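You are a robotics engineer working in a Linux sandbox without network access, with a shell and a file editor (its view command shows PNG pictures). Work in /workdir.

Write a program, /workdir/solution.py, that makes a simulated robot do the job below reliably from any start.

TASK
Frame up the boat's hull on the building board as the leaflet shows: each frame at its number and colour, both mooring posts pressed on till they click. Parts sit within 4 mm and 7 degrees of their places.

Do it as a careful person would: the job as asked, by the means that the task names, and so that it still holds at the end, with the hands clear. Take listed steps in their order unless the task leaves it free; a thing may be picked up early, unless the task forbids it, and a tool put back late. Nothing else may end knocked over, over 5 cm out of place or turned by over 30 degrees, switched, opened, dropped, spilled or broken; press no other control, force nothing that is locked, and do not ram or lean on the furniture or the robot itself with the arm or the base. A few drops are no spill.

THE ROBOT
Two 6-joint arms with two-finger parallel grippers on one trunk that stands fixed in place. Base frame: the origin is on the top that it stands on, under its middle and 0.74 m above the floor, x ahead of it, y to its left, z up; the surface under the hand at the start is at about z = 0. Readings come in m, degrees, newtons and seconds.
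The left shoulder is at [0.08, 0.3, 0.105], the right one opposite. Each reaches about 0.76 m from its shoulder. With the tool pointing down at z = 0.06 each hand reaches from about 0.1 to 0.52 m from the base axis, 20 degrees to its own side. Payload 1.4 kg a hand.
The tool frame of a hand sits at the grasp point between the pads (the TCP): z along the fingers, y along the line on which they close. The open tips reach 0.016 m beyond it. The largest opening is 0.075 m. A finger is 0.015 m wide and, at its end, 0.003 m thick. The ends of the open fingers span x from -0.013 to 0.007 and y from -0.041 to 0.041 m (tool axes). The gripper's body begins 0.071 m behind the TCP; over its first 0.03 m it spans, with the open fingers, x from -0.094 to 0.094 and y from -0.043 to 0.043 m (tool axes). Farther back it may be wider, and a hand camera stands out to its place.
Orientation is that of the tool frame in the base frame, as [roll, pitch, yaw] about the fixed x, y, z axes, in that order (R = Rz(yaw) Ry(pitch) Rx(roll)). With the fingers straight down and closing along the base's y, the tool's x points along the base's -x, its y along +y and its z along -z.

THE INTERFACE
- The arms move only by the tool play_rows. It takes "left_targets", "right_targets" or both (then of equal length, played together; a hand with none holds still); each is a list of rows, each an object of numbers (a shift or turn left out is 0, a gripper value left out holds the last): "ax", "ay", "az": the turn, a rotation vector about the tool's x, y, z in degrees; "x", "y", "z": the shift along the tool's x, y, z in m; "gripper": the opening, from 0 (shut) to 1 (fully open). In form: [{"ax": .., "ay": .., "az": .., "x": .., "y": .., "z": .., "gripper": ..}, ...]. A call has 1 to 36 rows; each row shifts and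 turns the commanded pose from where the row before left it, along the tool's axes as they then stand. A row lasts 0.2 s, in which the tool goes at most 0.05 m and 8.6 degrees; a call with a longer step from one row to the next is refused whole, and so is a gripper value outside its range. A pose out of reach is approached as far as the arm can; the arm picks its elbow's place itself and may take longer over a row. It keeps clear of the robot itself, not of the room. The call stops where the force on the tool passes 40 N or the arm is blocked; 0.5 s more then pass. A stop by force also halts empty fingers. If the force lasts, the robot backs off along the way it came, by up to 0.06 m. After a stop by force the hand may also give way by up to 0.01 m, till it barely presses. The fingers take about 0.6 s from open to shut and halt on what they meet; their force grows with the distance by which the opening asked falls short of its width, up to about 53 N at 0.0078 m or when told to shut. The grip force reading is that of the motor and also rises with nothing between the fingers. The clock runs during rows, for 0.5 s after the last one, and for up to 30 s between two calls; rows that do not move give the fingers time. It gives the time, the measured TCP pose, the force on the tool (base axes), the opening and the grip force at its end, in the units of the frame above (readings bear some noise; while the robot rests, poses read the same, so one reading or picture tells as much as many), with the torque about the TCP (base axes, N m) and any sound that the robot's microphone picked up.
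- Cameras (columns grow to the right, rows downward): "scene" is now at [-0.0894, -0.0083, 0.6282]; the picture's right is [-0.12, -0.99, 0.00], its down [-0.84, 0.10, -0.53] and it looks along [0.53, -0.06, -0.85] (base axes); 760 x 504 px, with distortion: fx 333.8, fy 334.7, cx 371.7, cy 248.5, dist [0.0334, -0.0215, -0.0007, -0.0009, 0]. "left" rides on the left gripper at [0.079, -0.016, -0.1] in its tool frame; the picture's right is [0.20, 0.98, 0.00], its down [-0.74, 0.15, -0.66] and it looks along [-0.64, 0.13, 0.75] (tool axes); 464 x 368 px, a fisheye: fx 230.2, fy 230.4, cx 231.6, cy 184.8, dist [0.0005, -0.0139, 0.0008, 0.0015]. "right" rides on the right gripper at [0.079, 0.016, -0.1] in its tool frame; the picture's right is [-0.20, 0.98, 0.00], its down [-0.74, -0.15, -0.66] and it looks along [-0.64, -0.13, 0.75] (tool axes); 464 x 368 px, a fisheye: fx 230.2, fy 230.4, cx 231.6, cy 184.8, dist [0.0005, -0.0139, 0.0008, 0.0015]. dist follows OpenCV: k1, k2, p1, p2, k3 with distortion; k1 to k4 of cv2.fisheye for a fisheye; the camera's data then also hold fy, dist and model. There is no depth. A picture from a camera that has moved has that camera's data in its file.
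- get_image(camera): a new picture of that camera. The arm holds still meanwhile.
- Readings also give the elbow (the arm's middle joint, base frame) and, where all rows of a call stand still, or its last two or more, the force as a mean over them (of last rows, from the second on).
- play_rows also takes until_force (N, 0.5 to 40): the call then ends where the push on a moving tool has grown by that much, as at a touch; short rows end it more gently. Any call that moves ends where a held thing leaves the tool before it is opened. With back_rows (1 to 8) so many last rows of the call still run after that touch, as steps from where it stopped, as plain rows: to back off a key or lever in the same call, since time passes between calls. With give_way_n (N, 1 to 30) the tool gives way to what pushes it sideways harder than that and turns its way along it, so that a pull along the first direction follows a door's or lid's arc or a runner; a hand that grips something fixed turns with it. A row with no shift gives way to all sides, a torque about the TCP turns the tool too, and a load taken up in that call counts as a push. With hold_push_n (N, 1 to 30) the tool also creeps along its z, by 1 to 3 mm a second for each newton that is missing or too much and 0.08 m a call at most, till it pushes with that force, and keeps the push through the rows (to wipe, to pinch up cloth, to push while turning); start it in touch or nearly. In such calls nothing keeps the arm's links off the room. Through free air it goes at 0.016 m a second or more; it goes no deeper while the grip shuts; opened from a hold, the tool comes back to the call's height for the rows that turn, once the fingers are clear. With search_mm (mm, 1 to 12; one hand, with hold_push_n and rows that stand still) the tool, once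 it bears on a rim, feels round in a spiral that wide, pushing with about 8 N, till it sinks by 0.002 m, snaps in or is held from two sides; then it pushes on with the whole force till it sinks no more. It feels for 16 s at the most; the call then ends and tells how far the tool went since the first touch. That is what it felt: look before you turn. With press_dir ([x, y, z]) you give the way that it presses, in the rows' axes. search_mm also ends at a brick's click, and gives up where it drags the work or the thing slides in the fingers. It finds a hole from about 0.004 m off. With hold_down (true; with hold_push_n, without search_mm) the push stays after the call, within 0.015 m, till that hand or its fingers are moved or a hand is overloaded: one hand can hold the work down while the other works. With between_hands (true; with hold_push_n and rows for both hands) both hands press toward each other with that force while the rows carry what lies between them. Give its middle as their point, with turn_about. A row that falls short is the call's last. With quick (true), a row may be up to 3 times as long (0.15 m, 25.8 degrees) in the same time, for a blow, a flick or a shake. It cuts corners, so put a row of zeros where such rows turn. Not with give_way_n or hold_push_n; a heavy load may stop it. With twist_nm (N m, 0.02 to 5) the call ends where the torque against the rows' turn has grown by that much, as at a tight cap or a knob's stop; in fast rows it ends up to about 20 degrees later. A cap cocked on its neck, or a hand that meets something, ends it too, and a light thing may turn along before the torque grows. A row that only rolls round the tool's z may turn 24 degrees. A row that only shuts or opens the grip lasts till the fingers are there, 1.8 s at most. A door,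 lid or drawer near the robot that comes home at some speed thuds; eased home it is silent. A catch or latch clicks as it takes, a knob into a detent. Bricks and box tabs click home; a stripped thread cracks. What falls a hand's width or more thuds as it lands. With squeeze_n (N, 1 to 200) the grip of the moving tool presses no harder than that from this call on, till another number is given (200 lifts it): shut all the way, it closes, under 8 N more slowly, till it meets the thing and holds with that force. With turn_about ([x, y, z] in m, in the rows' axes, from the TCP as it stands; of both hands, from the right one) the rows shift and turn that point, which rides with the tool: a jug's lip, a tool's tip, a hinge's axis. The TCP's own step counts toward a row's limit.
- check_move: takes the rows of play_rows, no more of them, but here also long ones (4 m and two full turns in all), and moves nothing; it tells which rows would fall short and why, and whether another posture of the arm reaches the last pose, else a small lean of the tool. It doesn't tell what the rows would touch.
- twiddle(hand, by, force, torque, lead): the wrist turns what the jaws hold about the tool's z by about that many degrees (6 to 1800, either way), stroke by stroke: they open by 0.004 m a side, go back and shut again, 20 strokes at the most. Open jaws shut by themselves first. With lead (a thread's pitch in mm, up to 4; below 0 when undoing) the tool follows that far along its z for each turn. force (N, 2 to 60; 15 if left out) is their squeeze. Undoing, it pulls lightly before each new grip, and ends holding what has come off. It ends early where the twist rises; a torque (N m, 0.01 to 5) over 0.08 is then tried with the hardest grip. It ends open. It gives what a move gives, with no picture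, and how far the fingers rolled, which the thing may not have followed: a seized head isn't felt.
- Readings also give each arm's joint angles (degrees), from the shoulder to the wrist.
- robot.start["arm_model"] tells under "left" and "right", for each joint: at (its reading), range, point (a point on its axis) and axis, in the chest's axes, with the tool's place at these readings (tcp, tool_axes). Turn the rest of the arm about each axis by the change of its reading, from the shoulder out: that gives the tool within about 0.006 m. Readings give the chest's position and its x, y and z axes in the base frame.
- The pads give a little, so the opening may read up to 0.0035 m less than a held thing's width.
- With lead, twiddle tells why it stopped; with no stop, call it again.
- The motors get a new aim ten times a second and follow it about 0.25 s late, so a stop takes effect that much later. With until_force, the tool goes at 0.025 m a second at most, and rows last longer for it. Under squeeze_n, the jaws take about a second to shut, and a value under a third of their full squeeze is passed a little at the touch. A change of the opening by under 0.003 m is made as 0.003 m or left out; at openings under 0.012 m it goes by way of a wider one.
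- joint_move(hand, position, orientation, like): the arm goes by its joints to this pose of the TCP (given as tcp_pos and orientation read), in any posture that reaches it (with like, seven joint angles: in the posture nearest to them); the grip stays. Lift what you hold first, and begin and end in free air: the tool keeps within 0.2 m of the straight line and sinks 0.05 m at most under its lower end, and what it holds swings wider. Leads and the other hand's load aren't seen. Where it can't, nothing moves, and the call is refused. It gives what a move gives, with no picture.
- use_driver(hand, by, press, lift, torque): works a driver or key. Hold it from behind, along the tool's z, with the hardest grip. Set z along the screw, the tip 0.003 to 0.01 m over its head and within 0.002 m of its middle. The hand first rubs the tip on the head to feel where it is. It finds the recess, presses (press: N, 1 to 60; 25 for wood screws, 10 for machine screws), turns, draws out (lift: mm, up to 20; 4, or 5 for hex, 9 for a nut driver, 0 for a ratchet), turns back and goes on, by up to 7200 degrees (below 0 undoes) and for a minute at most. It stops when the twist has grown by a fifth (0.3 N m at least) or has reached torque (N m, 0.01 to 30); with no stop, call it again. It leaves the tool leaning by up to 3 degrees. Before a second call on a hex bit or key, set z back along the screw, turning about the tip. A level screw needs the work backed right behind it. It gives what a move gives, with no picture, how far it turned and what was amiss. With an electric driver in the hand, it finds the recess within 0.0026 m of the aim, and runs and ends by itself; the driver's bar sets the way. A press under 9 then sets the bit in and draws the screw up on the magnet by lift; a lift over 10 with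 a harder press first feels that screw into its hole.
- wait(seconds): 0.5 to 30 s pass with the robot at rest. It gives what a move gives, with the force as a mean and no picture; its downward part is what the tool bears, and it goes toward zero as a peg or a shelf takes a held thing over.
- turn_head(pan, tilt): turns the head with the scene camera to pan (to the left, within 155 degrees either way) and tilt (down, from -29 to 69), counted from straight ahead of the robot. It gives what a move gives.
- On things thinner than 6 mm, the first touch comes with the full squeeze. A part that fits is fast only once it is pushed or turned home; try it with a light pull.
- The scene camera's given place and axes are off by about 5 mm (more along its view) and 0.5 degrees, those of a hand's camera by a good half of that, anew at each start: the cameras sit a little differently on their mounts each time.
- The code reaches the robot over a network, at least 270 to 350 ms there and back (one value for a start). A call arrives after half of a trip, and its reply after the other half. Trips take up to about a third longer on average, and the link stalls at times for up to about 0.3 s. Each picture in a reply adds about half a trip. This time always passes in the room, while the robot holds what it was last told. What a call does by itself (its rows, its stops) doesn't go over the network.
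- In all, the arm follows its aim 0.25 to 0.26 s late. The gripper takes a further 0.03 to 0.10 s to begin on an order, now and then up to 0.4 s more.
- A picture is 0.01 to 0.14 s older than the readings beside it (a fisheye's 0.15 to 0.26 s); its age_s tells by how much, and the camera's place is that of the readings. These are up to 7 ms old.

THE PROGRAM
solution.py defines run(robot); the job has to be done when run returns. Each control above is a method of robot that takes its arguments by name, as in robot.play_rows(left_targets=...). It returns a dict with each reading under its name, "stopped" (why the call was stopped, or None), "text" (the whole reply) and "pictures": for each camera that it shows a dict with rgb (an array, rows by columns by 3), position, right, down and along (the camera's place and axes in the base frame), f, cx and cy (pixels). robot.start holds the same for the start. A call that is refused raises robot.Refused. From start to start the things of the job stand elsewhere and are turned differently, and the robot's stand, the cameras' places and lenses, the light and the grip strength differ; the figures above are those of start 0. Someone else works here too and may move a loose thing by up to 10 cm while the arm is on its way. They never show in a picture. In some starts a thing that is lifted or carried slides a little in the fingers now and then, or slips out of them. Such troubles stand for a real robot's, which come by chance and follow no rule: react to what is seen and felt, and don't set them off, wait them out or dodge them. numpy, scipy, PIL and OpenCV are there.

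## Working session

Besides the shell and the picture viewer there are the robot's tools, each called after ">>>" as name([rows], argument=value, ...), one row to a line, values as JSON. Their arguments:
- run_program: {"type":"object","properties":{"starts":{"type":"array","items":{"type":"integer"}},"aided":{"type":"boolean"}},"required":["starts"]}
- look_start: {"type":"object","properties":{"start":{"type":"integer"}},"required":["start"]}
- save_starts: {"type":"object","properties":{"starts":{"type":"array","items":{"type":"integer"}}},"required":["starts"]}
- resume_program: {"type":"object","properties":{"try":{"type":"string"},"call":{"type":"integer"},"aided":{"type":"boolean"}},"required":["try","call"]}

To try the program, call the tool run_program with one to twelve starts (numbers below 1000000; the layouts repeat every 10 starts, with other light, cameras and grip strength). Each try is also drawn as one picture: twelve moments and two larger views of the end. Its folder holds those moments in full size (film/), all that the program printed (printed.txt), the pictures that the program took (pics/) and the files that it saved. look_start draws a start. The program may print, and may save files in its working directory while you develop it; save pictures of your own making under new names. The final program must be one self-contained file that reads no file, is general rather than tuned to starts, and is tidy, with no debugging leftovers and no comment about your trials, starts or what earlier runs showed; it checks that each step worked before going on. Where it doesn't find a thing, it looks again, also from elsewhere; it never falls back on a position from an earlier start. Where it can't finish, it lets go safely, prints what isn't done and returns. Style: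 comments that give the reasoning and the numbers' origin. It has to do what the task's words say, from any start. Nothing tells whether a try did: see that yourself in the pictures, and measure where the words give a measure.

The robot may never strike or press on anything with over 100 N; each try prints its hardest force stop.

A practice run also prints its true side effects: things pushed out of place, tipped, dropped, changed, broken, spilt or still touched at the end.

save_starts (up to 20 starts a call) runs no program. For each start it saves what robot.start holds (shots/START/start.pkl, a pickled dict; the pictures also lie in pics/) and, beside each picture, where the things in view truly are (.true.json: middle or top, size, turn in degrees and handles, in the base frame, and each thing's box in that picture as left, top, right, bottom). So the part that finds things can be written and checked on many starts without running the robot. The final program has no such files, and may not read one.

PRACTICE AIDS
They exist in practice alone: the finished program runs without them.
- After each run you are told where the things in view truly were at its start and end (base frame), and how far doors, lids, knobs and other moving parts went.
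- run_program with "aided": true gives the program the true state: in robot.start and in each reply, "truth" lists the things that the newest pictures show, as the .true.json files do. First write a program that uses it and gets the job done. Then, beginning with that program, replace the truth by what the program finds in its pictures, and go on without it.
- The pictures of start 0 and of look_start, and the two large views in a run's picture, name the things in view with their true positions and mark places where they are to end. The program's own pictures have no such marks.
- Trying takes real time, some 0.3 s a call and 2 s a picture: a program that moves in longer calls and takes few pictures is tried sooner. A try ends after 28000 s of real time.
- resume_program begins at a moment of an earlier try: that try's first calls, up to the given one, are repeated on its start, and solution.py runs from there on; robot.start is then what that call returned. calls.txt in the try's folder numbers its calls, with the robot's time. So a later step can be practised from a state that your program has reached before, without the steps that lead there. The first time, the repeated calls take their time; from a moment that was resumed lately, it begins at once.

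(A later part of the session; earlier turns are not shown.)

```bash
cd /workdir && cat src/a_base.py src/g_arm.py dev/harness.py dev/hook_drop.py
```

```text
import collections
import itertools

import cv2
import numpy as np
from scipy.linalg import block_diag
from scipy.optimize import linear_sum_assignment
from scipy.spatial.transform import Rotation

# ---------------------------------------------------------------- poses
# Lengths are in mm and angles in degrees, except at the robot's interface.
# A pose is a 4 x 4 matrix; a "step" is (x, y, z, turn about x, y, z).

DEG = np.pi / 180
UP = np.array([0.0, 0.0, 1.0])


def turn(vector):
    """Rotation matrix of a rotation vector."""
    return cv2.Rodrigues(np.asarray(vector, float) * DEG)[0]


def turn_of(matrix):
    """Rotation vector of a rotation matrix."""
    return Rotation.from_matrix(matrix[:3, :3]).as_rotvec(degrees=True)


def pose(x=0.0, y=0.0, z=0.0, ax=0.0, ay=0.0, az=0.0):
    result = np.eye(4)
    result[:3, :3] = turn([ax, ay, az])
    result[:3, 3] = x, y, z
    return result


def step_of(matrix):
    return np.concatenate([matrix[:3, 3], turn_of(matrix)])


def inv(matrix):
    result = np.eye(4)
    result[:3, :3] = matrix[:3, :3].T
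    result[:3, 3] = -matrix[:3, :3].T @ matrix[:3, 3]
    return result


def apply(matrix, points):
    return np.asarray(points, float) @ matrix[:3, :3].T + matrix[:3, 3]


def shifted(matrix, offset):
    """The same pose, moved along the outer frame's axes."""
    result = matrix.copy()
    result[:3, 3] += offset
    return result


def yaw_of(matrix):
    return np.arctan2(matrix[1, 0], matrix[0, 0]) / DEG


def unit(vectors):
    return vectors / (np.linalg.norm(vectors, axis=-1, keepdims=True) + 1e-12)


def norm(vector):
    return float(np.linalg.norm(vector))


# ---------------------------------------------------------------- the arms
# A finger's thickness and far edge at five levels of the tool's z, measured in the
# hand cameras' pictures.  Its near face lies at x = 7.
FINGER = np.array([(16, 2.5, -4.2), (0, 4.3, -20.8), (-16, 7.3, -33.8), (-34, 14.2, -49), (-50, 19.9, -60)])
TIP = pose(1.4, 0, 16)  # between the fingers' ends
FULL_OPENING = 75.0
STIFFNESS = np.array([200, 150, 170, 80, 20, 10.0])  # N m / rad, from the joints' give under a push
PARKED = np.array([115, 0, 75, 95, 0, 0.0])       # folded, beside and behind the work
OUT_OF_SIGHT = np.array([135, 28, 42, 97, 0, 0.0])  # hides none of the table from the scene camera


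def finger_shell(sign):
    """The two faces of a finger that a hand camera sees; their edges tell where the camera sits."""
    front = [(0, 16)] + [(sign * thick, z) for z, thick, _ in FINGER] + [(0, -50)]
    inner = [(6.8, 16)] + [(far, z) for z, _, far in FINGER] + [(6.8, -50)]
    return Shape([Solid(front, 0, 6.8, 7, "hand"), Solid(inner, 1, -0.1, 0.1, "hand")])


def finger_bulk(sign):
    """A little more than all that a finger and its slide can hide."""
    solids = [box((-94, 9), (-sign * 40, sign * 26), (-90, -47), "hand")]
    levels = np.linspace(16, -50, 9)
    thick, far = (np.interp(-levels, -FINGER[:, 0], FINGER[:, k]) for k in (1, 2))
    for k in range(8):
        outline = [(7.3, levels[k] + 0.3), (far[k] - 0.5, levels[k] + 0.3), (far[k + 1] - 0.5, levels[k + 1]), (7.3, levels[k + 1])]
        solids.append(Solid(outline, 1, *sorted((-sign * 0.3, sign * thick[k + 1])), "hand"))
    return Shape(solids)


def finger_pose(sign, opening):
    """The fingers splay by 2.5 degrees, so that their tips meet first."""
    return pose(0, sign * (opening / 2 - 0.2), 16, sign * 2.5) @ pose(z=-16)


FINGER_BULKS = {sign: finger_bulk(sign) for sign in (1, -1)}
WRIST_BULK = Shape([box((-80, -8), (-36, 36), (-215, -90), "hand"), box((-8, 108), (-38, 38), (-130, -86), "hand")])


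def hand_bodies(tool, opening):
    """A hand as something that hides things and is in the way."""
    return [Node(finger_pose(sign, opening), None, tool, FINGER_BULKS[sign]) for sign in (1, -1)] + [
        Node(np.eye(4), None, tool, WRIST_BULK)]


def hand_balls(sign, opening):
    """Balls (x, y, z, radius) in the tool's frame that stand for the hand in checks for room."""
    balls = []
    for z in (14.7, 10, 5, 0, -8, -16, -25, -34, -43):
        thick, far = (np.interp(-z, -FINGER[:, 0], FINGER[:, k]) for k in (1, 2))
        radius, splay = thick / 2, (16 - z) * 0.04
        balls += [(x, side * (opening / 2 + radius + splay), z, radius) for side in (1, -1)
                  for x in np.linspace(far + radius, 7 - radius, 2 if z > 3 else 3)]
    balls += [(x, y, -72, 16) for x in (-80, -55, -30, -6) for y in (-29, 0, 29)]
    balls += [(-44, 0, z, 34) for z in (-105, -140, -175)]
    return np.array(balls + [(20, -5 * sign, -114, 15), (50, -10 * sign, -108, 16), (85, -17 * sign, -107, 23)])


def camera_pose(picture):
    axes = Rotation.from_matrix(np.array([picture["right"], picture["down"], picture["along"]]).T)
    return pose(*np.array(picture["position"]) * 1000, *axes.as_rotvec(degrees=True))


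class Mishap(Exception):
    """A step did not work out and has to be tried again."""


class Slip(Mishap):
    """The held part has fallen."""


class Arm:
    """An arm's readings and command, and what the pictures have taught about its errors.

    The readings are off by a few degrees in the joints.  Those offsets, and the foot's place
    relative to the board, are learnt by a Kalman filter; `fix` is what is left over at one place."""

    def __init__(self, robot, side):
        self.robot, self.side, self.sign = robot, side, 1 if side == "left" else -1
        self.foot = pose(60, 300 * self.sign)
        self.error, self.error_doubt = np.zeros(9), np.diag(np.square([1.5, 1, 1, 2.5, 1.5, 3.5, 6, 6, 1.5]))
        self.fix, self.fresh, self.held, self.snapped = np.eye(4), True, None, False
        self.lag, self.sides, self.glides = np.zeros(6), np.ones(6), 0
        self.friction = np.array([0.05, 0.2, 0.3, 0.7, 0.65, 0.6])
        self.tool = Node(np.eye(4))
        self.palm = Node(np.eye(4), parent=self.tool)
        self.shells = [Node(np.eye(4), None, self.tool, finger_shell(sign)) for sign in (1, -1)]
        self.note(robot.start)
        self.aim = self.joints
        self.mount = inv(self.foot @ links(self.joints)[-1]) @ camera_pose(robot.start["pictures"][side])
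        self.camera = Node(self.mount, [2, 2, 3.4, 0.3, 0.3, 0.3], self.tool)

    def note(self, reply):
        self.reply = reply
        self.snapped |= "snap" in reply["text"]
        turned = Rotation.from_euler("xyz", reply[self.side + "_orientation"], degrees=True)
        reading = pose(*np.array(reply[self.side + "_tcp_pos"]) * 1000, *turned.as_rotvec(degrees=True))
        self.joints = solve(inv(self.foot) @ reading)
        self.tool.local = self.true_pose(self.joints) @ self.fix
        self.opening = reply[self.side + "_width"] * 1000
        self.fingers = hand_bodies(self.tool, self.opening)[:2]
        for shell, finger in zip(self.shells, self.fingers):
            shell.local = finger.local

    def true_pose(self, joints, error=None):
        error = self.error if error is None else error
        return shifted(self.foot, error[6:]) @ links(joints + error[:6])[-1]

    def joints_for(self, tools):
        return solve(inv(shifted(self.foot, self.error[6:])) @ tools @ inv(self.fix)) - self.error[:6]

    def picture(self):
        """A view from the hand camera, with the tool expected where the readings put it."""
        reply = self.robot.get_image(camera=self.side)
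        picture = reply["pictures"][self.side]
        self.snapped |= "snap" in reply["text"]
        self.joints = solve(inv(self.foot) @ camera_pose(picture) @ inv(self.mount))
        slopes = self.slopes()
        # Play in the gears: about 0.25 degrees in the wrist, less in the large joints.
        play = np.diag(np.square([0.12, 0.12, 0.12, 0.3, 0.3, 0.3, 0.6, 0.6, 0.6]))
        doubt = slopes @ (play + self.error_doubt * self.fresh) @ slopes.T
        self.tool.expect(self.true_pose(self.joints) @ self.fix, doubt)
        return View(picture, self.camera, self.fingers)

    def snapshot(self):
        """A view that keeps its own pose when the arm moves on."""
        view = self.picture()
        tool = Node(self.tool.local, self.tool.doubt)
        view.node, view.fingers = Node(self.camera.local, None, tool), hand_bodies(tool, self.opening)[:2]
        return view

    def slopes(self):
        back = inv(self.true_pose(self.joints))
        return np.stack([step_of(back @ self.true_pose(self.joints, self.error + nudge)) * 100
                         for nudge in np.eye(9) * 0.01], 1)

    def learn(self, result):
        """Take over the tool pose that a fit found."""
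        if self.fresh:
            gain = self.error_doubt @ self.slopes().T @ np.linalg.inv(self.tool.doubt)
            self.error = self.error + gain @ step_of(inv(self.tool.prior) @ self.tool.local)
            self.error_doubt = self.error_doubt - gain @ (self.tool.doubt - result.spread(self.tool)) @ gain.T
            self.error_doubt += np.diag(np.square([0.05] * 6 + [0.3] * 3))  # they change with posture
        self.fix, self.fresh = inv(self.true_pose(self.joints)) @ self.tool.local, False

    def balls(self, joints, opening, load=None):
        """Centres (in the room) and radii of the hand's and the links' balls, for a stack of joints."""
        frames = [shifted(self.foot, self.error[6:]) @ frame for frame in links(joints + self.error[:6])]
        hand = hand_balls(self.sign, opening)
        if load is not None:
            hand = np.vstack([hand, np.insert(load, 3, 2, 1)])
        centres = [np.einsum("nij,kj->nki", frames[4][:, :3, :3], hand[:, :3]) + frames[4][:, None, :3, 3]]
        for one, other, count in ((3, 2, 2), (2, 1, 5), (1, 0, 5)):
            share = np.arange(count)[:, None] / count
            centres.append(frames[one][:, None, :3, 3] * (1 - share) + frames[other][:, None, :3, 3] * share)
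        return np.concatenate(centres, 1), np.concatenate([hand[:, 3], np.full(12, 40.0)])

    def play(self, aims, opening=None, **options):
        """Take the command through these joints, one in each row; False if the call was stopped."""
        rows = [dict(zip(("x", "y", "z", "ax", "ay", "az"), map(float, step * [1e-3, 1e-3, 1e-3, 1, 1, 1])))
                for step in self.steps([self.aim, *aims])]
        if opening is not None:
            rows[0]["gripper"] = float(np.clip(opening / FULL_OPENING, 0, 1))
        self.aim = aims[-1]
        for first in range(0, len(rows), 36):
            self.note(self.robot.play_rows(**{self.side + "_targets": rows[first:first + 36]}, **options))
            stopped = self.reply["stopped"] or "out of reach" in self.reply["text"]
            if stopped:
                self.aim = self.joints  # the robot then counts on from where it is
            if self.held and (self.opening < 1.2 or "left the tool" in self.reply["text"]):
                raise Slip(f"the {self.held.name} slipped out of the fingers")
            if stopped:
                return False
        return True

    @staticmethod
    def steps(joints):
        tools = links(np.array(joints))[-1]
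        return [step_of(inv(one) @ other) for one, other in zip(tools, tools[1:])]

    def paced(self, path, pace, rest=0):
        """Aims along a path of joints, at most `pace` mm apart, and `rest` more at its end."""
        corners = np.array([self.aim, *path])
        fine = np.vstack([np.linspace(one, other, 8, endpoint=False) for one, other in zip(corners, corners[1:])]
                         + [corners[-1:]])
        effort = [max(norm(step[:3]) / pace, norm(step[3:]) / min(pace / 2, 7.5)) for step in self.steps(fine)]
        effort = np.cumsum([0] + effort) + np.arange(len(fine)) * 1e-9
        marks = np.linspace(0, effort[-1], int(np.ceil(effort[-1])) + 1)[1:]
        return [*np.stack([np.interp(marks, effort, joint) for joint in fine.T], 1)] + [corners[-1]] * rest

    def aim_for(self, tools):
        return self.joints_for(tools) + self.lag

    def line(self, goal, pace, rest=0):
        """Aims along the straight line to a true pose."""
        start = self.true_pose(self.aim - self.lag) @ self.fix
        step = step_of(inv(start) @ goal)
        shares = np.linspace(0, 1, 2 + int(norm(step[:3]) / 15))[1:]
        return self.paced(self.aim_for(np.array([start @ pose(*step * share) for share in shares])), pace, rest)

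    def glide(self, goal):
        """Come down to a true pose so that it can be hit again.

        The joints stick, so small corrections do nothing or too much.  Each joint is
        therefore backed off past its friction and eased in from the side that the way
        on down keeps it on.  It then trails its aim by much the same `lag` every time."""
        joints = self.joints_for(goal)
        back = self.joints_for(pose(z=10) @ goal) - joints
        if not self.glides:
            self.sides = np.where(back < -0.01, -1, 1)
            self.lag = -self.sides * self.friction
        back = self.sides * np.maximum(np.abs(back), [0, 1, 1, 2.4, 2.6, 2.6])
        x, y = links(np.array([joints, joints + back]))[-1][:, :2, 3].T
        back[0] = -np.diff(np.arctan2(y, x))[0] / DEG  # the pan hardly sticks; it undoes the swing
        aim = joints + self.lag
        if not self.play(self.paced([aim + back], 12, 2) + [aim + back * share for share in (0.7, 0.45, 0.25, 0.1, 0, 0)]):
            return False
        self.glides += 1
        log("       lag", self.sides * (self.joints - aim), step_of(links(self.joints)[-1])[:3] - step_of(links(joints)[-1])[:3])
        self.lag = self.lag + (aim - self.joints - self.lag) * (0.85 if self.glides == 1 else 0.6)
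        self.friction += (-self.sides * self.lag - self.friction) * 0.15
        return True

    def nudge(self, motions):
        """Take the command, as it stands, through these motions of the room's frame."""
        return self.play(list(self.joints_for(np.array(motions) @ self.true_pose(self.aim) @ self.fix)))

    def shift(self, offsets):
        return self.nudge([pose(*offset) for offset in offsets])

    def springs(self, point):
        """The change of aim that makes a force of one newton, along each axis, at a point of the load."""
        local = apply(inv(self.true_pose(self.joints)), point)
        lever = np.array([apply(self.true_pose(self.joints + nudge), local) - point for nudge in np.eye(6) * 0.01]) * 100
        return lever / STIFFNESS[:, None] / 1000 / DEG ** 2

    def grip(self, opening):
        self.play([self.aim] * 2, opening)


class Room:
    """All that the arms must keep clear of."""

    def __init__(self):
        self.bodies, self.gaps = [], None

    def set_clutter(self, masks):
        self.gaps = [cv2.distanceTransform((~mask).astype(np.uint8), cv2.DIST_L2, 5) * CELL - CELL / 2 for mask in masks]

    def distance(self, points, limits, without=()):
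        """How far the points are from everything, as far as their limits."""
        x, y, z = points.T
        result = np.minimum(limits, np.hypot(x, y) - 45)  # the camera's mast
        if self.gaps:
            def gap(kind, ahead):
                cells = np.rint((np.stack([ahead, y]) - CELLS[0, 0, :2, None]) / CELL).astype(int)
                return self.gaps[kind][cells[0].clip(0, len(CELLS) - 1), cells[1].clip(0, CELLS.shape[1] - 1)]

            # The low things on the table are at most 50 mm high; the cards lean back by about 30 degrees.
            result = np.minimum(result, np.hypot(gap(0, x), (z - 50).clip(0)))
            result = np.minimum(result, np.hypot(gap(1, x - 0.5 * z), (z - 260).clip(0)))
        for body in self.bodies:
            if body not in without:
                result = body.shape.distance(apply(inv(body.world()), points), result)
        return result

    def clearance(self, arm, joints, opening, load=None, without=(), floor=0.0, enough=30.0):
        """The least gap between the arm and anything else, for each of a stack of joints."""
        centres, radii = arm.balls(joints, opening, load)
        limits = np.minimum(radii + enough, centres[..., 2] - floor)
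        limits[:, -12:] = radii[-12:] + enough
        for y in (300, -300):  # the other arm's foot, and the hand against its own
            column = np.linalg.norm(centres - np.clip(centres, [60, y, 0], [60, y, 130 if y * arm.sign > 0 else 400]), axis=-1)
            count = len(radii) - (5 if y * arm.sign > 0 else 0)
            limits[:, :count] = np.minimum(limits, column - 70)[:, :count]
        upper_arm = np.linalg.norm(centres[:, :-12, None] - centres[:, None, -5:], axis=-1).min(-1) - 50
        limits[:, :-12] = np.minimum(limits[:, :-12], upper_arm)
        gaps = self.distance(centres.reshape(-1, 3), limits.ravel(), without).reshape(limits.shape)
        return (gaps - radii).min(1)




# ================= development harness (not part of the final program)
import pickle, glob, os, sys, time, traceback, io
np.set_printoptions(precision=1, suppress=True, linewidth=220)
DEV = dict(calls=0, time=0.0, looks=0, tape=[], robot=None)
def fmt(a):
    if isinstance(a, tuple): return '(' + ','.join(fmt(b) for b in a) + ')'
    if isinstance(a, float): return f'{a:.2f}'
    if isinstance(a, np.ndarray) and a.ndim == 1 and a.dtype.kind == 'f': return '[' + ' '.join(f'{x:.1f}' if abs(a).max() > 1 else f'{x:.2f}' for x in a) + ']'
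    return str(a)
def log(*a):
    with open('log.txt', 'a') as f: f.write(f"{DEV['time']:.0f} #{DEV['calls']} L{DEV['looks']} " + ' '.join(fmt(b) for b in a) + '\n')
class Tap:
    def __init__(self, robot):
        DEV['robot'] = robot; self.start = robot.start; self.Refused = robot.Refused
    def __reduce__(self): return (str, ('tap',))
    def __getattr__(self, name):
        def call(**kw):
            r = getattr(DEV['robot'], name)(**kw); DEV['calls'] += 1; DEV['time'] = r.get('time') or DEV['time']
            with open('tape.pkl', 'ab') as f: pickle.dump((name, kw, dict(r)), f)
            extra = [l for l in r['text'].split('\n') if not l.startswith(('left_', 'right_', 'chest', 'head', 'time')) and 'joints allow' not in l and 'mean force' not in l and l.strip()] if name != 'get_image' else []
            if extra: log('  TEXT', extra)
            return r
        return call
class Pk(pickle.Pickler):
    def persistent_id(self, o):
        if isinstance(o, type) and globals().get(o.__name__) is o and o.__module__ == Job.__module__: return o.__name__
class Un(pickle.Unpickler):
    def persistent_load(self, n): return globals()[n]
def ckname(r): return 'ck_%.1f_%s.pkl' % (r['time'], '_'.join('%d' % round(x * 1e4) for x in list(r['left_tcp_pos']) + list(r['right_tcp_pos'])))
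def checkpoint(job):
    r = DEV['robot'].play_rows(left_targets=[{}]); DEV['calls'] += 1
    with open('tape.pkl', 'ab') as f: pickle.dump(('checkpoint', {}, dict(r)), f)
    for a in job.arms: a.reply = {k: v for k, v in a.reply.items() if k != 'pictures'}
    with open(ckname(r), 'wb') as f: Pk(f).dump((job, DEV['calls'], DEV['looks']))
    log('CHECKPOINT call', DEV['calls'], 'cpu', time.process_time())
_fit = fit
def fit(views, targets, bodies, free, reach=None, tries=3):
    DEV['depth'] = DEV.get('depth', 0) + 1
    try: res = _fit(views, targets, bodies, free, reach, tries)
    finally: DEV['depth'] -= 1
    if views[0].fisheye and not DEV['depth']:
        DEV['looks'] += 1; sc = 2; e = res.sets[0]; moved = e.linearise([])[0]
        im = cv2.resize((255 * (views[0].rgb[..., ::-1] / 255) ** 0.75).astype(np.uint8), None, fx=sc, fy=sc, interpolation=cv2.INTER_CUBIC)
        for p, q in zip(e.pixel + moved[:, None] * e.normal, res.agreed):
            cv2.circle(im, tuple(np.round(((p + 0.5) * sc - 0.5) * 16).astype(int)), 14, (0, 255, 0) if q > 0.15 else (0, 0, 255), -1, cv2.LINE_AA, 4)
        cv2.putText(im, 'L%d' % DEV['looks'], (5, 25), 0, 0.8, (0, 255, 255), 2)
        os.makedirs('L', exist_ok=True); cv2.imwrite('L/%d.jpg' % DEV['looks'], im, [cv2.IMWRITE_JPEG_QUALITY, 85])
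    return res
def nearest_ck(r):
    nums = lambda n: np.array([float(x) for x in os.path.basename(n)[3:-4].split('_')])
    return min(glob.glob('/workdir/runs/*/ck_*.pkl'), key=lambda n: (np.abs(nums(n) - nums(ckname(r))) * [20, 1, 1, 1, 1, 1, 1]).sum() - 1e-9 * os.path.getmtime(n))
def run(robot):
    cv2.setNumThreads(1)
    tap = Tap(robot)
    with open('tape.pkl', 'ab') as f: pickle.dump(('start', {}, dict(robot.start)), f)
    if robot.start['time'] > 1:
        job, DEV['calls'], DEV['looks'] = Un(open(nearest_ck(robot.start), 'rb')).load()
        job.robot = tap
        for a in job.arms: a.robot = tap
        job = refresh(job)
    else: job = Job(tap)
    try: job.build()
    except Exception as e:
        log('CRASH', traceback.format_exc()); print('CRASH', repr(e))
def refresh(job):
    """Carry an old pickled job over to the present shapes, grips and seats."""
    class Fake: start = pickle.load(open('/workdir/shots/0/start.pkl', 'rb'))
    new = Job(Fake); new.robot = job.robot
    old = not hasattr(job.parts[0], 'homes')
    node = {id(a): b for a, b in zip([job.board, job.stand] + job.racks + job.parts, [new.board, new.stand] + new.racks + new.parts)}
    for a, b in zip([job.board, job.stand] + job.racks, [new.board, new.stand] + new.racks): b.local, b.prior = a.local, a.prior; b.doubt = getattr(a, 'doubt', None)
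    seats = {id(a): b for a, b in zip(job.slots, new.slots)}
    for p, q in zip(job.parts, new.parts):
        seats.update({id(p.home): q.homes[0]} if old else {id(a): b for a, b in zip(p.homes, q.homes)})
    for p, q in zip(job.parts, new.parts):
        q.local, q.prior, q.doubt, q.done = p.local, p.prior, p.doubt, p.done
        q.parent = node.get(id(p.parent), p.parent)
        if p.seat: q.seat = seats.get(id(p.seat)) or Seat(node.get(id(p.seat.bearer)), p.seat.local, p.seat.rise, air=getattr(p.seat, 'air', False))
        if old and q in new.stringers: q.local = q.prior = q.local @ pose(100)
        if old and q.done and (q is new.keel or q in new.beds): q.local = q.prior = shifted(q.prior, [0, 0, 2 if q is new.keel else -2])
        if p is job.last: new.last = q
    for a, b in zip(job.arms, new.arms):
        for k, v in vars(b).items():
            if not hasattr(a, k): setattr(a, k, v)
        if old: a.error[8] += 2
        a.held = node.get(id(a.held))
    new.arms, new.mishaps, new.room.gaps = job.arms, 0, job.room.gaps
    new.room.bodies = [node.get(id(b), b) for b in job.room.bodies]
    return new
# experiment: data on fallen parts (starts >= 40 drop on purpose)
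START = int(os.getcwd().split('start')[-1]) if 'start' in os.getcwd().split('/')[-1] else 0
def collect(job, arm, part):
    place = apply(part.world(), part.middle) * [1, 1, 0] + 30 * UP
    held_at = part.world(); arm.held = None; part.parent = part.seat = None; part.local = held_at
    job.room.bodies.remove(part)
    arm.grip(75); arm.play(arm.line(pose(z=40) @ arm.tool.world(), 12))
    views = job.views_of(place)
    truth = [a.reply.get('truth') for a in job.arms]
    search = job.overview() if START < 40 or part in job.posts or DEV['n'] % 3 == 0 else None
    for a in job.arms: a.reply = {k: v for k, v in a.reply.items() if k != 'pictures'}
    for v in views + ([search.view] if search else []): v.rgb = v.rgb.astype(np.uint8); v.smooth = None
    with open('drop_%d.pkl' % DEV['n'], 'wb') as f: Pk(f).dump((job, part, place, views, search and search.view, DEV['calls']))
    log('COLLECTED', DEV['n'], part.name, place, len(views)); DEV['n'] += 1
    for g in job.steps + [job.parts]:
        if part in g: g.remove(part)
DEV['n'] = 0
_build = Job.build
def build(self):
    if START >= 40: return drops(self)
    for _ in range(4):
        try: return _build(self)
        except Slip:
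            arm = next(a for a in self.arms if a.held); self.mishaps = 0
            collect(self, arm, arm.held)
Job.build = build
_play = Arm.play
def play(self, aims, opening=None, **kw):
    if self.held and DEV.get('drop'):
        h, dx, dy = DEV.pop('drop'); top = pose(z=h) @ self.tool.world()
        _play(self, self.line(top, 10))
        if dx: _play(self, self.line(pose(dx, dy) @ top, 20))
        held, self.held = self.held, None
        _play(self, [self.aim] * 3, self.opening + 5); self.held = held
        raise Slip('dropped')
    return _play(self, aims, opening, **kw)
Arm.play = play
def drops(self):
    rng = np.random.default_rng(START)
    self.survey()
    for arm in self.arms: self.calibrate(arm)
    self.keel.rest_in(self.keel.seat, on_table(1.5, 0.3))
    order = [self.frames[k] for k in rng.permutation(8)[:6]] + [self.beds[k] for k in rng.permutation(3)[:2]] + self.posts + [self.decks[START % 2], self.stringers[START // 2 % 2], self.keel]
    for part in order:
        if not part.seat: continue
        try:
            for _ in range(2):
                pl = Planner(self.room, self.arms, part, part.homes); g = part.grips
                move = cheapest(pl.move(arm, g, st, part.homes, np.minimum(pl.ends[arm], 30) * (part is self.keel)) for arm, st in pl.starts(g).items())
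                if move is None: log('NO GRIP', part.name); break
                h = part.seat.rise * rng.uniform(0.5, 1) if part in self.frames else rng.uniform(15, 70)
                far = rng.random() < 0.25
                DEV['drop'] = (h + 40 * far, *(rng.normal(size=2) * 20 * far)); log('DROP', part.name, DEV['drop'])
                self.take(part, move)
        except Slip: collect(self, move.arm, part)
        except Mishap as e:
            log('MISHAP', e); move.arm.play(move.arm.line(pose(z=60) @ move.arm.tool.world(), 12))
```

```bash
cd /workdir && cat src/f_find.py src/d_parts.py src/e_kin.py
```

```text
# ---------------------------------------------------------------- finding things
# With no idea where a thing is, its coloured silhouette is tried, at every turn,
# on each patch of its colour.  The edge fit then gives the exact place.

def hue_of(logs):
    return logs[..., [0, 2]] - logs[..., 1:2]


class Search:
    """A picture's colours, balanced on the green table, and the things already known in it."""

    def __init__(self, view):
        self.view, self.eye = view, view.node.world()[:3, 3]
        self.pixels = np.stack(np.meshgrid(*map(np.arange, view.size)), -1)
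        self.rays = view.rays(self.pixels)
        logs = np.log(view.smooth + 10)
        table, some = PAINT_LOG[TABLE], logs[self.rays[..., 2] < -0.5][::5]
        for width in (0.12, 0.08, 0.05, 0.05):  # the commonest hue near green is the table's
            weight = np.exp(-0.5 * (((hue_of(some) - hue_of(table)) / width) ** 2).sum(-1))
            table = weight @ some / weight.sum()
        self.logs = logs - (table - PAINT_LOG[TABLE]).astype(np.float32)
        self.maps = np.stack([self.likeness(self.logs, paint) for paint in range(len(PAINTS))])
        self.maps[:, ~view.inside(self.pixels, 1)] = 0
        self.known, self.taken = [], np.zeros(view.size[::-1], bool)

    @staticmethod
    def likeness(logs, paint):
        """0 to 1.  Shade darkens a face by up to two thirds and takes some of its colour."""
        wanted = hue_of(PAINT_LOG[paint])
        hue = np.linalg.norm(hue_of(logs) - wanted, axis=-1) / (0.1 + 0.17 * norm(wanted))
        light = logs.mean(-1) - PAINT_LOG[paint].mean()
        light /= np.where(light > 0, 0.5, 0.45 if paint == PAINT_INDEX["white"] else 0.8)
        return (1 / (1 + 0.25 * (hue ** 2 + light ** 2) ** 2)).astype(np.float32)

    def claim(self, bodies):
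        self.known += bodies
        self.taken |= (cast(self.eye, self.rays.reshape(-1, 3), bodies)[2] > 0).reshape(self.taken.shape)

    def slide(self, root, bodies, reach):
        """The best score of the silhouette as it slides over the table, and the pose for it."""
        corners = self.view.project(np.vstack([apply(body.world(), body.shape.corners) for body in bodies]))
        low, high = corners.min(0), corners.max(0)
        pitch = max(1.0, np.sqrt((high - low).prod() / 1200))
        grid = np.stack(np.meshgrid(*[np.arange(a - 3 * pitch, b + 3 * pitch, pitch) for a, b in zip(low, high)]), -1)
        rays = self.view.rays(grid.reshape(-1, 2))
        depth, paint, _ = cast(self.eye, rays, bodies)
        own = (paint != TABLE).reshape(grid.shape[:2]).astype(np.uint8)
        rim = (cv2.dilate(own, np.ones((5, 5))) > cv2.dilate(own, np.ones((2, 2)))).ravel()
        counts = np.bincount(paint)[paint]
        weight = np.where(paint != TABLE, counts ** -0.3, 0)  # small patches of another colour tell much
        weight = 0.65 * weight / max(weight.sum(), 1e-9) + 0.35 * rim / max(rim.sum(), 1)
        used = np.nonzero(weight)[0]
        steps = np.linspace(-reach, reach, 11)
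        shifts = np.stack([*np.meshgrid(steps, steps), np.zeros((11, 11))], -1).reshape(-1, 3)
        middle = apply(bodies[0].world(), bodies[0].shape.corners.mean(0))
        moved = grid.reshape(-1, 2)[used] + (self.view.project(middle + shifts) - self.view.project(middle))[:, None]
        x, y = np.moveaxis(np.rint(moved).astype(int).clip(0, self.view.size - 1), -1, 0)
        scores = np.where(self.taken[y, x], 0.45, self.maps[paint[used], y, x]) @ weight[used]
        return scores.max(), shifted(root.local, shifts[scores.argmax()])

    def patches(self, paint, size, height, count):
        """Places within the arms' reach where the paint stands out from its surroundings."""
        x, y = np.meshgrid(np.arange(-40.0, 760, 3), np.arange(-800.0, 800, 3))
        places = np.stack([x, y, np.full(x.shape, height)], -1)
        pixels = self.view.project(places)
        seen = self.view.sample(pixels, self.maps[PAINT_INDEX[paint]] * ~self.taken) * self.view.inside(pixels, 1)
        rating = cv2.GaussianBlur(seen, (0, 0), size / 12) - 0.8 * cv2.GaussianBlur(seen, (0, 0), size / 4)
        rating[(np.hypot(x - 80, np.abs(y) - 300) > 660) | (x < 40)] = -1
        for _ in range(count):
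            best = np.unravel_index(rating.argmax(), rating.shape)
            yield places[best] * [1, 1, 0]
            rating[np.hypot(x - x[best], y - y[best]) < size * 0.7] = -1

    def locate(self, root, bodies, paint, period=360, count=5):
        """Put `root`, which carries the bodies, where they show best; returns the score (0 to 1)."""
        root.local = np.eye(4)
        corners = np.vstack([apply(body.world(), body.shape.corners) for body in bodies])
        middle, extent = (corners.min(0) + corners.max(0)) / 2, np.ptp(corners, axis=0)
        size, pitch = np.sqrt(extent[:2].prod()), np.clip(2400 / extent[:2].max(), 8, 20)
        centring, results = pose(-middle[0], -middle[1]), []

        def best_of(poses, reach):
            tried = []
            for root.local in poses:
                tried.append(self.slide(root, bodies, reach))
            return max(tried, key=lambda result: result[0])

        for place in self.patches(paint, size, middle[2], count):
            results.append(best_of([pose(*place, az=yaw) @ centring for yaw in np.arange(0, period, pitch)], size / 3))
        results = sorted(results, key=lambda result: -result[0])[:3]
        if period == 360:  # only details tell the two ends of a long thing apart
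            results.append((0, results[0][1] @ inv(centring) @ pose(az=180) @ centring))
        for k, (_, rough) in enumerate(results):
            turns = [0] if period == 1 else np.linspace(-0.6, 0.6, 5) * pitch
            _, rough = best_of([rough @ inv(centring) @ pose(az=yaw) @ centring for yaw in turns], size / 10)
            root.expect(rough, on_table(4, pitch / 3))
            shown = fit([self.view], bodies, bodies + self.known, [root], reach=6).support(*bodies)[0]
            results[k] = (self.slide(root, bodies, 1)[0] * (0.5 + 0.5 * shown), root.local)
        score, found = max(results, key=lambda result: result[0])
        root.expect(found)
        return score

    def colour_at(self, points):
        return np.median(self.view.sample(self.view.project(points)[None], self.logs)[0], 0)

    def clutter(self):
        """Masks, over the table's cells, of whatever else lies there and of the tall white cards."""
        pixels = self.view.project(CELLS)
        unknown = 1 - cv2.dilate(self.taken.astype(np.uint8), np.ones((7, 7)))
        greenish = np.linalg.norm(hue_of(self.logs) - hue_of(PAINT_LOG[TABLE]), axis=-1) < 0.17
        low = cv2.morphologyEx(~greenish * unknown, cv2.MORPH_OPEN, np.ones((3, 3)))
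        white = cv2.blur(self.maps[PAINT_INDEX["white"]] * unknown, (25, 25)) > 0.45
        tall = cv2.morphologyEx(low, cv2.MORPH_OPEN, np.ones((15, 15))) * cv2.dilate(white * low, np.ones((21, 21)))
        robot = (CELLS[..., 0] < 110) | (np.hypot(CELLS[..., 0] - 60, np.abs(CELLS[..., 1]) - 320) < 110)
        low, tall = (self.view.sample(pixels, mask.astype(np.float32)) > 0.5 for mask in (low, tall))
        return low & ~robot, tall & (CELLS[..., 0] > 300)  # nearer white is the robot's own


def on_table(shift, yaw):
    """The doubt of a thing that stands flat on something level."""
    return [shift, shift, 0.05, 0.03, 0.03, yaw]


CELL = 4.0
CELLS = np.stack([*np.meshgrid(np.arange(-100, 900, CELL), np.arange(-900, 900, CELL), indexing="ij"),
                  np.zeros((250, 450))], -1)


def skin(shape):
    """Points on a shape as seen along each axis, with that axis times their share of the area, and their paints."""
    extent, rows = shape.high - shape.low, []
    counts = np.ceil(extent / np.sqrt(extent.prod() / extent.min() / 120)).astype(int)
    for axis, sign in itertools.product(range(3), (1, -1)):
        cells = np.where(np.arange(3) == axis, 1, counts)
        grid = (np.stack(np.indices(cells), -1).reshape(-1, 3) + 0.5) / cells * extent + shape.low
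        eye = shape.corners.mean(0) + sign * 1e4 * np.eye(3)[axis]
        depth, paints, owners = cast(eye, unit(grid - eye), [Node(np.eye(4), shape=shape)])
        area = sign * np.eye(3)[axis] * extent.prod() / extent[axis] / cells.prod()
        rows += [(eye + ray * far, area, paint) for ray, far, paint, met in zip(unit(grid - eye), depth, paints, owners) if met]
    return map(np.array, zip(*rows))


class Hunt:
    """Finds a fallen part, however it lies, in a few close views of a place.

    A pose gains for each pixel whose colour it explains better than the known things do."""

    def __init__(self, views, part, bodies, place):
        self.views, self.part, self.bodies, self.place = views, part, bodies, place
        self.rng, self.last, self.layers = np.random.default_rng(0), part.world(), []
        self.near = [body for body in bodies if body.shape.distance(apply(inv(body.world()), [place]), np.array([120.0])) < 120]
        self.free = [view.node.parent for view in views]
        for root in dict.fromkeys(body.chain()[-1] for body in self.near):
            if root.doubt is not None:
                root.expect(root.local, on_table(4, 2.5))
                self.free.append(root)
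        if self.near:
            fit(views, self.near, bodies, self.free)
        self.points, self.areas, paints = skin(part.shape)
        own, self.paints = np.unique(paints, return_inverse=True)
        self.areas *= np.bincount(self.paints)[self.paints, None] ** -0.3  # small patches tell much
        for view in views:
            search = Search(view)
            depth, paint, _ = (column.reshape(search.taken.shape) for column in
                               cast(search.eye, search.rays.reshape(-1, 3), bodies + view.fingers))
            explained = np.max([search.maps[k] * cv2.dilate((paint == k).astype(np.uint8), np.ones((5, 5)))
                                for k in np.unique(paint)], 0)
            search.maps[PLY] = search.maps[[PLY, LIT_PLY]].max(0)
            self.layers.append((depth, np.log((search.maps[own] + 0.1) / (explained + 0.1))))
        # Heights of what the part may rest on, every 2 mm.
        grid, eye = np.insert(np.stack(np.indices((301, 301)), -1) * 2.0 - 300, 2, 0, -1), place * (1 - UP) + 1e4 * UP
        rays = unit(grid.reshape(-1, 3) - 1e4 * UP)
        self.heights = (1e4 + cast(eye, rays, bodies)[0] * rays[:, 2]).reshape(301, 301).clip(0)

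    def gain(self, poses):
        total = 0
        for view, (depth, gains) in zip(self.views, self.layers):
            seen = (inv(view.node.world()) @ poses).astype(np.float32)
            back = seen[:, :3, :3].transpose(0, 2, 1)
            points = self.points.astype(np.float32) @ back + seen[:, None, :3, 3]
            far = np.sqrt(np.einsum("nki,nki->nk", points, points))
            size = -np.einsum("nki,nki->nk", self.areas.astype(np.float32) @ back, points) / far
            x, y = np.moveaxis(np.rint(view.lens(points)).astype(int).clip(0, view.size - 1), -1, 0)
            total += (gains[self.paints, y, x] * size.clip(0) * (far < depth[y, x] + 3)).sum(1)
        return total

    def rested(self, poses):
        """The same poses, raised or lowered till the part rests on something."""
        points = self.points @ poses[:, :3, :3].transpose(0, 2, 1) + poses[:, None, :3, 3]
        x, y = np.moveaxis(np.rint((points - self.place)[..., :2] / 2 + 150).astype(int).clip(0, 300), -1, 0)
        poses[:, 2, 3] += (self.heights[x, y] - points[..., 2]).max(1)
        return poses

    def scattered(self, poses, shifts, angles, level):
        """The poses, moved and turned at random about the part's middle; `level` ones only turn about the vertical."""
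        turns = self.rng.normal(size=(len(poses), 3)) * angles * (UP if level else 1)
        middles = poses[:, :3, :3] @ self.part.middle + poses[:, :3, 3] + self.rng.normal(size=(len(poses), 3)) * shifts
        result = poses.copy()
        result[:, :3, :3] = Rotation.from_rotvec(turns, degrees=True).as_matrix() @ poses[:, :3, :3]
        result[:, :3, 3] = middles - result[:, :3, :3] @ self.part.middle
        return self.rested(result) if level else result

    def guesses(self, face, count=6000):
        """The two likeliest poses on a face, or on none: the best of many random ones climb by ever smaller steps."""
        part, level = self.part, face is not None
        start = pose(az=yaw_of(self.last)) @ face if level else self.last
        start = shifted(start, self.place - apply(start, part.middle))
        poses = self.scattered(np.tile(start, (count, 1, 1)), self.rng.uniform(8, 50, (count, 1)),
                               self.rng.choice([7, 40, 150], (count, 1)), level)
        poses = poses if level else self.rested(poses)
        gains = np.concatenate([self.gain(some) for some in np.split(poses, 6)])
        for size, kept in zip(np.geomspace(8, 1, 16), np.geomspace(100 if level else 250, 20, 16).astype(int)):
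            poses = poses[np.argsort(-gains)[:kept]]
            sizes = np.tile(np.linspace(0, size, 12), kept)[:, None]
            tries = self.scattered(np.repeat(poses, 12, 0), sizes, sizes * 70 / part.radius, level)
            table = self.gain(tries).reshape(kept, 12)
            poses, gains = tries.reshape(kept, 12, 4, 4)[np.arange(kept), table.argmax(1)], table.max(1)
        best, *others = poses[np.argsort(-gains)]
        return [best] + [other for other in others if part.distance_between(best, other) > 8][:1]

    def best(self):
        """Put the part where it shows best; returns the share of its edges that show there."""
        part, results, starts = self.part, [], [node.local for node in self.free]
        swing = 200 / part.radius
        # Most things that fall a short way stay upright.
        for odds, face in [(1, part.faces[0])] + [(0.85, face) for face in part.faces[1:]] + [(0.8, None)]:
            for node, start in zip(self.free, starts):
                node.local = start
            for guess in self.guesses(face):
                for node, start in zip(self.free, starts):
                    node.local = start
                part.expect(guess, [3, 3, 3, swing, swing, swing] if face is None else turned_doubt(guess, [3, 3, 0.7, 1, 1, swing]))
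                result = fit(self.views, [part] + self.near, self.bodies + [part], [part] + self.free, 7)
                share, count = result.support(part)
                results.append((odds * share ** 1.5 * self.gain(part.local[None])[0], share * (count > 30), [node.local for node in result.free]))
                log("      hunt", part.name, results[-1][0], share, count, apply(part.local, part.middle), np.arccos(part.local[2, 2]) / DEG)
        _, share, poses = max(results, key=lambda result: result[0])
        for node, found in zip([part] + self.free, poses):
            node.local = found
        return share


def turned_doubt(local, spreads):
    """The doubt of a node, given its six standard deviations along the room's axes."""
    axes = block_diag(local[:3, :3], local[:3, :3])
    return axes.T @ np.diag(np.square(spreads)) @ axes
# ---------------------------------------------------------------- the kit
# All sizes were measured by fitting these outlines to close pictures of the parts.
# In the boat's frame x points to the bow, y away from the robot and z up.

COLOURS = ["red", "yellow", "green", "blue", "pink", "orange", "purple", "black"]  # frames 1 to 8
LEVELS = (2, 8, 17, 29, 44, 60)  # heights at which the frames have these half-widths:
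SECTIONS = [(19.8, 26.2, 31.2, 36.1, 38.5, 39), (26.4, 34.4, 40.1, 44.2, 46.6, 47), (33.1, 41.6, 47.2, 50.8, 52.6, 53),
            (37.0, 45.8, 51.6, 55.1, 56.7, 57), (33.6, 42.8, 48.9, 52.7, 54.6, 55), (27.6, 36.0, 42.0, 46.6, 49.5, 50),
            (21.1, 26.4, 32.7, 37.6, 41.7, 43), (15.2, 19.0, 22.7, 27.3, 31.1, 33)]
STATIONS = np.arange(-140.0, 141.0, 40.0)
BOARD_TOP, KEEL_TOP, SHEER, PEG_X, NOTCH_Y = 18.0, 40.0, 66.0, 168.0, 24.0
RACK_PITCH = 46.0


def board_shape():
    solids = [box((-220, 220), (-60, 60), (2, BOARD_TOP), "white"),
              box((-203.7, -190.7), (-15, 15), (BOARD_TOP, 60), "wood"),
              box((181, 195.6), (-15, 15), (BOARD_TOP, 27), "red")]
    for x, colour in zip(STATIONS, COLOURS):
        solids += [box((x - 8, x + 8), (-40.8, -28.7), (17, BOARD_TOP + 0.1), colour),
                   box((x - 8, x + 8), (-60.1, -59), (4.5, 15.5), colour)]
    return Shape(solids + [box(xs, (side * 3.7, side * 16.8), (BOARD_TOP, 40), "wood")
                           for xs in ((-176, -156), (148, 168)) for side in (1, -1)])


def keel_shape():
    def tab(x):
        return [(x - 9, SHEER), (x - 9, 70), (x + 9, 70), (x + 9, SHEER)]

    outline = [(-190, 0), (-190, SHEER), *tab(-PEG_X), (-152, SHEER), (-152, KEEL_TOP)]
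    for x in STATIONS:
        outline += [(x - 3.5, KEEL_TOP), (x - 2.3, 38), (x - 2.3, 20), (x + 2.3, 20), (x + 2.3, 38), (x + 3.5, KEEL_TOP)]
    outline += [(152, KEEL_TOP), (152, SHEER), *tab(PEG_X), (207, SHEER), (203, 48.5), (194.2, 28), (180, 10), (180, 0)]
    return Shape([Solid(outline, 1, -3, 3, "ply", "char")] + [rod(x, 2.75, 70, 81.5, "wood") for x in (-PEG_X, PEG_X)])


def stand_shape():
    solids = [box((-130, 130), (-90, 19.5), (0, 8), "wood")]
    for end in (1, -1):
        solids.append(box((end * 115, end * 127.6), (-89.9, -23), (8, 18), "wood"))
        solids += [box((end * 112, end * 127.6), (side * 3.7, side * 13.4), (8, 21.6), "wood") for side in (1, -1)]
    return Shape(solids)


def frame_shape(index):
    """A frame lies across the boat, so its outline is in y and z."""
    half = [(3.3, 14), (3.3, 0), (SECTIONS[index][0] / 2, 0), *zip(SECTIONS[index], LEVELS)]
    if 0 < index < 7:
        half += [(NOTCH_Y + 4.9, 60), (NOTCH_Y + 4.9, 50), (NOTCH_Y - 4.9, 50), (NOTCH_Y - 4.9, 60)]
    return Shape([Solid(mirrored(half, 0), 0, -2, 2, "ply", "char"), box((-2.1, 2.1), (-11, 11), (47, 60.1), COLOURS[index])])


def rack_shape():
    """The origin is under the first slot; the others follow along x."""
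    rails = [box((k * RACK_PITCH + side * 2.5, k * RACK_PITCH + side * 8.3), (-30, 30), (10, 20.5), "wood")
             for k in range(4) for side in (1, -1)]
    return Shape([box((-16, 154), (-45, 45), (0, 10), "wood")] + rails)


def bed_shape(paint):
    height = 24 if paint == "lead" else 26
    solids = [Solid(mirrored([(3.5, 12), (3.5, 0), (18, 0), (18, height)], 0), 0, -16.5, 16.5, paint)]
    if paint == "copper":
        solids += [box((-16.5, 16.5), (side * 11.3, side * 18), (height, 32), paint) for side in (1, -1)]
    if paint == "navy":
        solids += [box((side * 12, side * 16.5), (-18, 18), (height, 31), paint) for side in (1, -1)]
    return Shape(solids)


def deck_shape(end):
    """The foredeck (end 1) or afterdeck (-1), with the origin under its slot."""
    half = ([(-72.5, 45), (-42, 39), (-15, 30.5), (12, 19.7), (30, 10.6), (43, 1.6)] if end > 0 else
            [(72.5, 49), (30, 41.3), (6, 36.3), (-12, 29), (-22, 19.7), (-26, 10.4)])
    return Shape([Solid(mirrored(half, 1), 2, 0, 4, "deck", "char"),
                  box((-end * 31, -end * 58.6), (-13, 13), (4, 16), "cedar"),
                  box((-9.2, 9.2), (-3.3, 3.3), (3.5, 4.05), "lead")])


def stringer_shape():
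    """The origin is where it lies in the outermost notch at the end that is held."""
    return Shape([box((-237, 37), (-4, 4), (0, 10), "cedar")])


def post_shape():
    return Shape([rod(0, 7.9, 0, 12.1, "brass"), rod(0, 5, 12.1, 18.7, "brass"), rod(0, 9.05, 18.7, 21.25, "brass")])


# ---------------------------------------------------------------- the arms' geometry
# Link sizes are from robot.start["arm_model"].  The joints are pan, shoulder, elbow
# (0 when straight), wrist pitch, wrist side and roll.  All of this works on stacks of poses.

UPPER_ARM, FOREARM, WRIST = 264.0, 252.24, 74.0
SHOULDER, GRASP_POINT = np.array([20.0, 0.0, 105.0]), np.array([44.0, 0.0, 166.3])
JOINT_LOW = np.array([-148, -88, 10, -74, -88, -118.0])
JOINT_HIGH = np.array([148, 118, 161, 101.7, 88, 118.0])
DOWN = pose(ay=180)


def spin(axis, angles):
    angles = np.asarray(angles, float) * DEG
    i, j = (axis + 1) % 3, (axis + 2) % 3
    result = np.tile(np.eye(4), angles.shape + (1, 1))
    result[..., i, i] = result[..., j, j] = np.cos(angles)
    result[..., j, i], result[..., i, j] = np.sin(angles), -np.sin(angles)
    return result


def pointing(heading, pitch):
    """The tool's turn with the camera opposite `heading`, and the fingers `pitch` ahead of down."""
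    return spin(2, heading) @ spin(1, -np.asarray(pitch, float)) @ DOWN


def links(joints):
    """Frames of the shoulder, elbow, wrist, wrist's side joint and tool, seen from the arm's foot."""
    q = np.moveaxis(np.asarray(joints, float), -1, 0)
    shoulder = spin(2, q[0]) @ pose(*SHOULDER) @ spin(1, q[1])
    elbow = shoulder @ pose(z=UPPER_ARM) @ spin(1, q[2])
    wrist = elbow @ pose(z=FOREARM) @ spin(1, q[3])
    side = wrist @ pose(z=WRIST) @ DOWN @ spin(0, q[4])
    return shoulder, elbow, wrist, side, side @ spin(2, q[5]) @ DOWN @ pose(*GRASP_POINT)


def solve(tools):
    """Joints for tool poses seen from the arm's foot; the elbow is straight where they are too far."""
    centre = tools[..., :3, 3] - tools[..., :3, :3] @ GRASP_POINT
    pan = np.arctan2(centre[..., 1], centre[..., 0]) / DEG
    rest = spin(2, -pan) @ tools @ DOWN
    lean = np.arctan2(rest[..., 0, 2], rest[..., 2, 2]) + np.pi
    out = np.hypot(centre[..., 0], centre[..., 1]) - SHOULDER[0] - WRIST * np.sin(lean)
    up = centre[..., 2] - SHOULDER[2] - WRIST * np.cos(lean)
    elbow = np.arccos(np.clip((out ** 2 + up ** 2 - UPPER_ARM ** 2 - FOREARM ** 2) / (2 * UPPER_ARM * FOREARM), -1, 1))
    shoulder = np.arctan2(out, up) - np.arctan2(FOREARM * np.sin(elbow), UPPER_ARM + FOREARM * np.cos(elbow))
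    return np.stack([pan * DEG, shoulder, elbow, lean - shoulder - elbow, np.arcsin(np.clip(-rest[..., 1, 2], -1, 1)),
                     np.arctan2(rest[..., 1, 0], rest[..., 1, 1])], -1) / DEG


def leeway(joints):
    """Degrees to the nearest joint limit."""
    return np.minimum(joints - JOINT_LOW, JOINT_HIGH - joints).min(-1)
```

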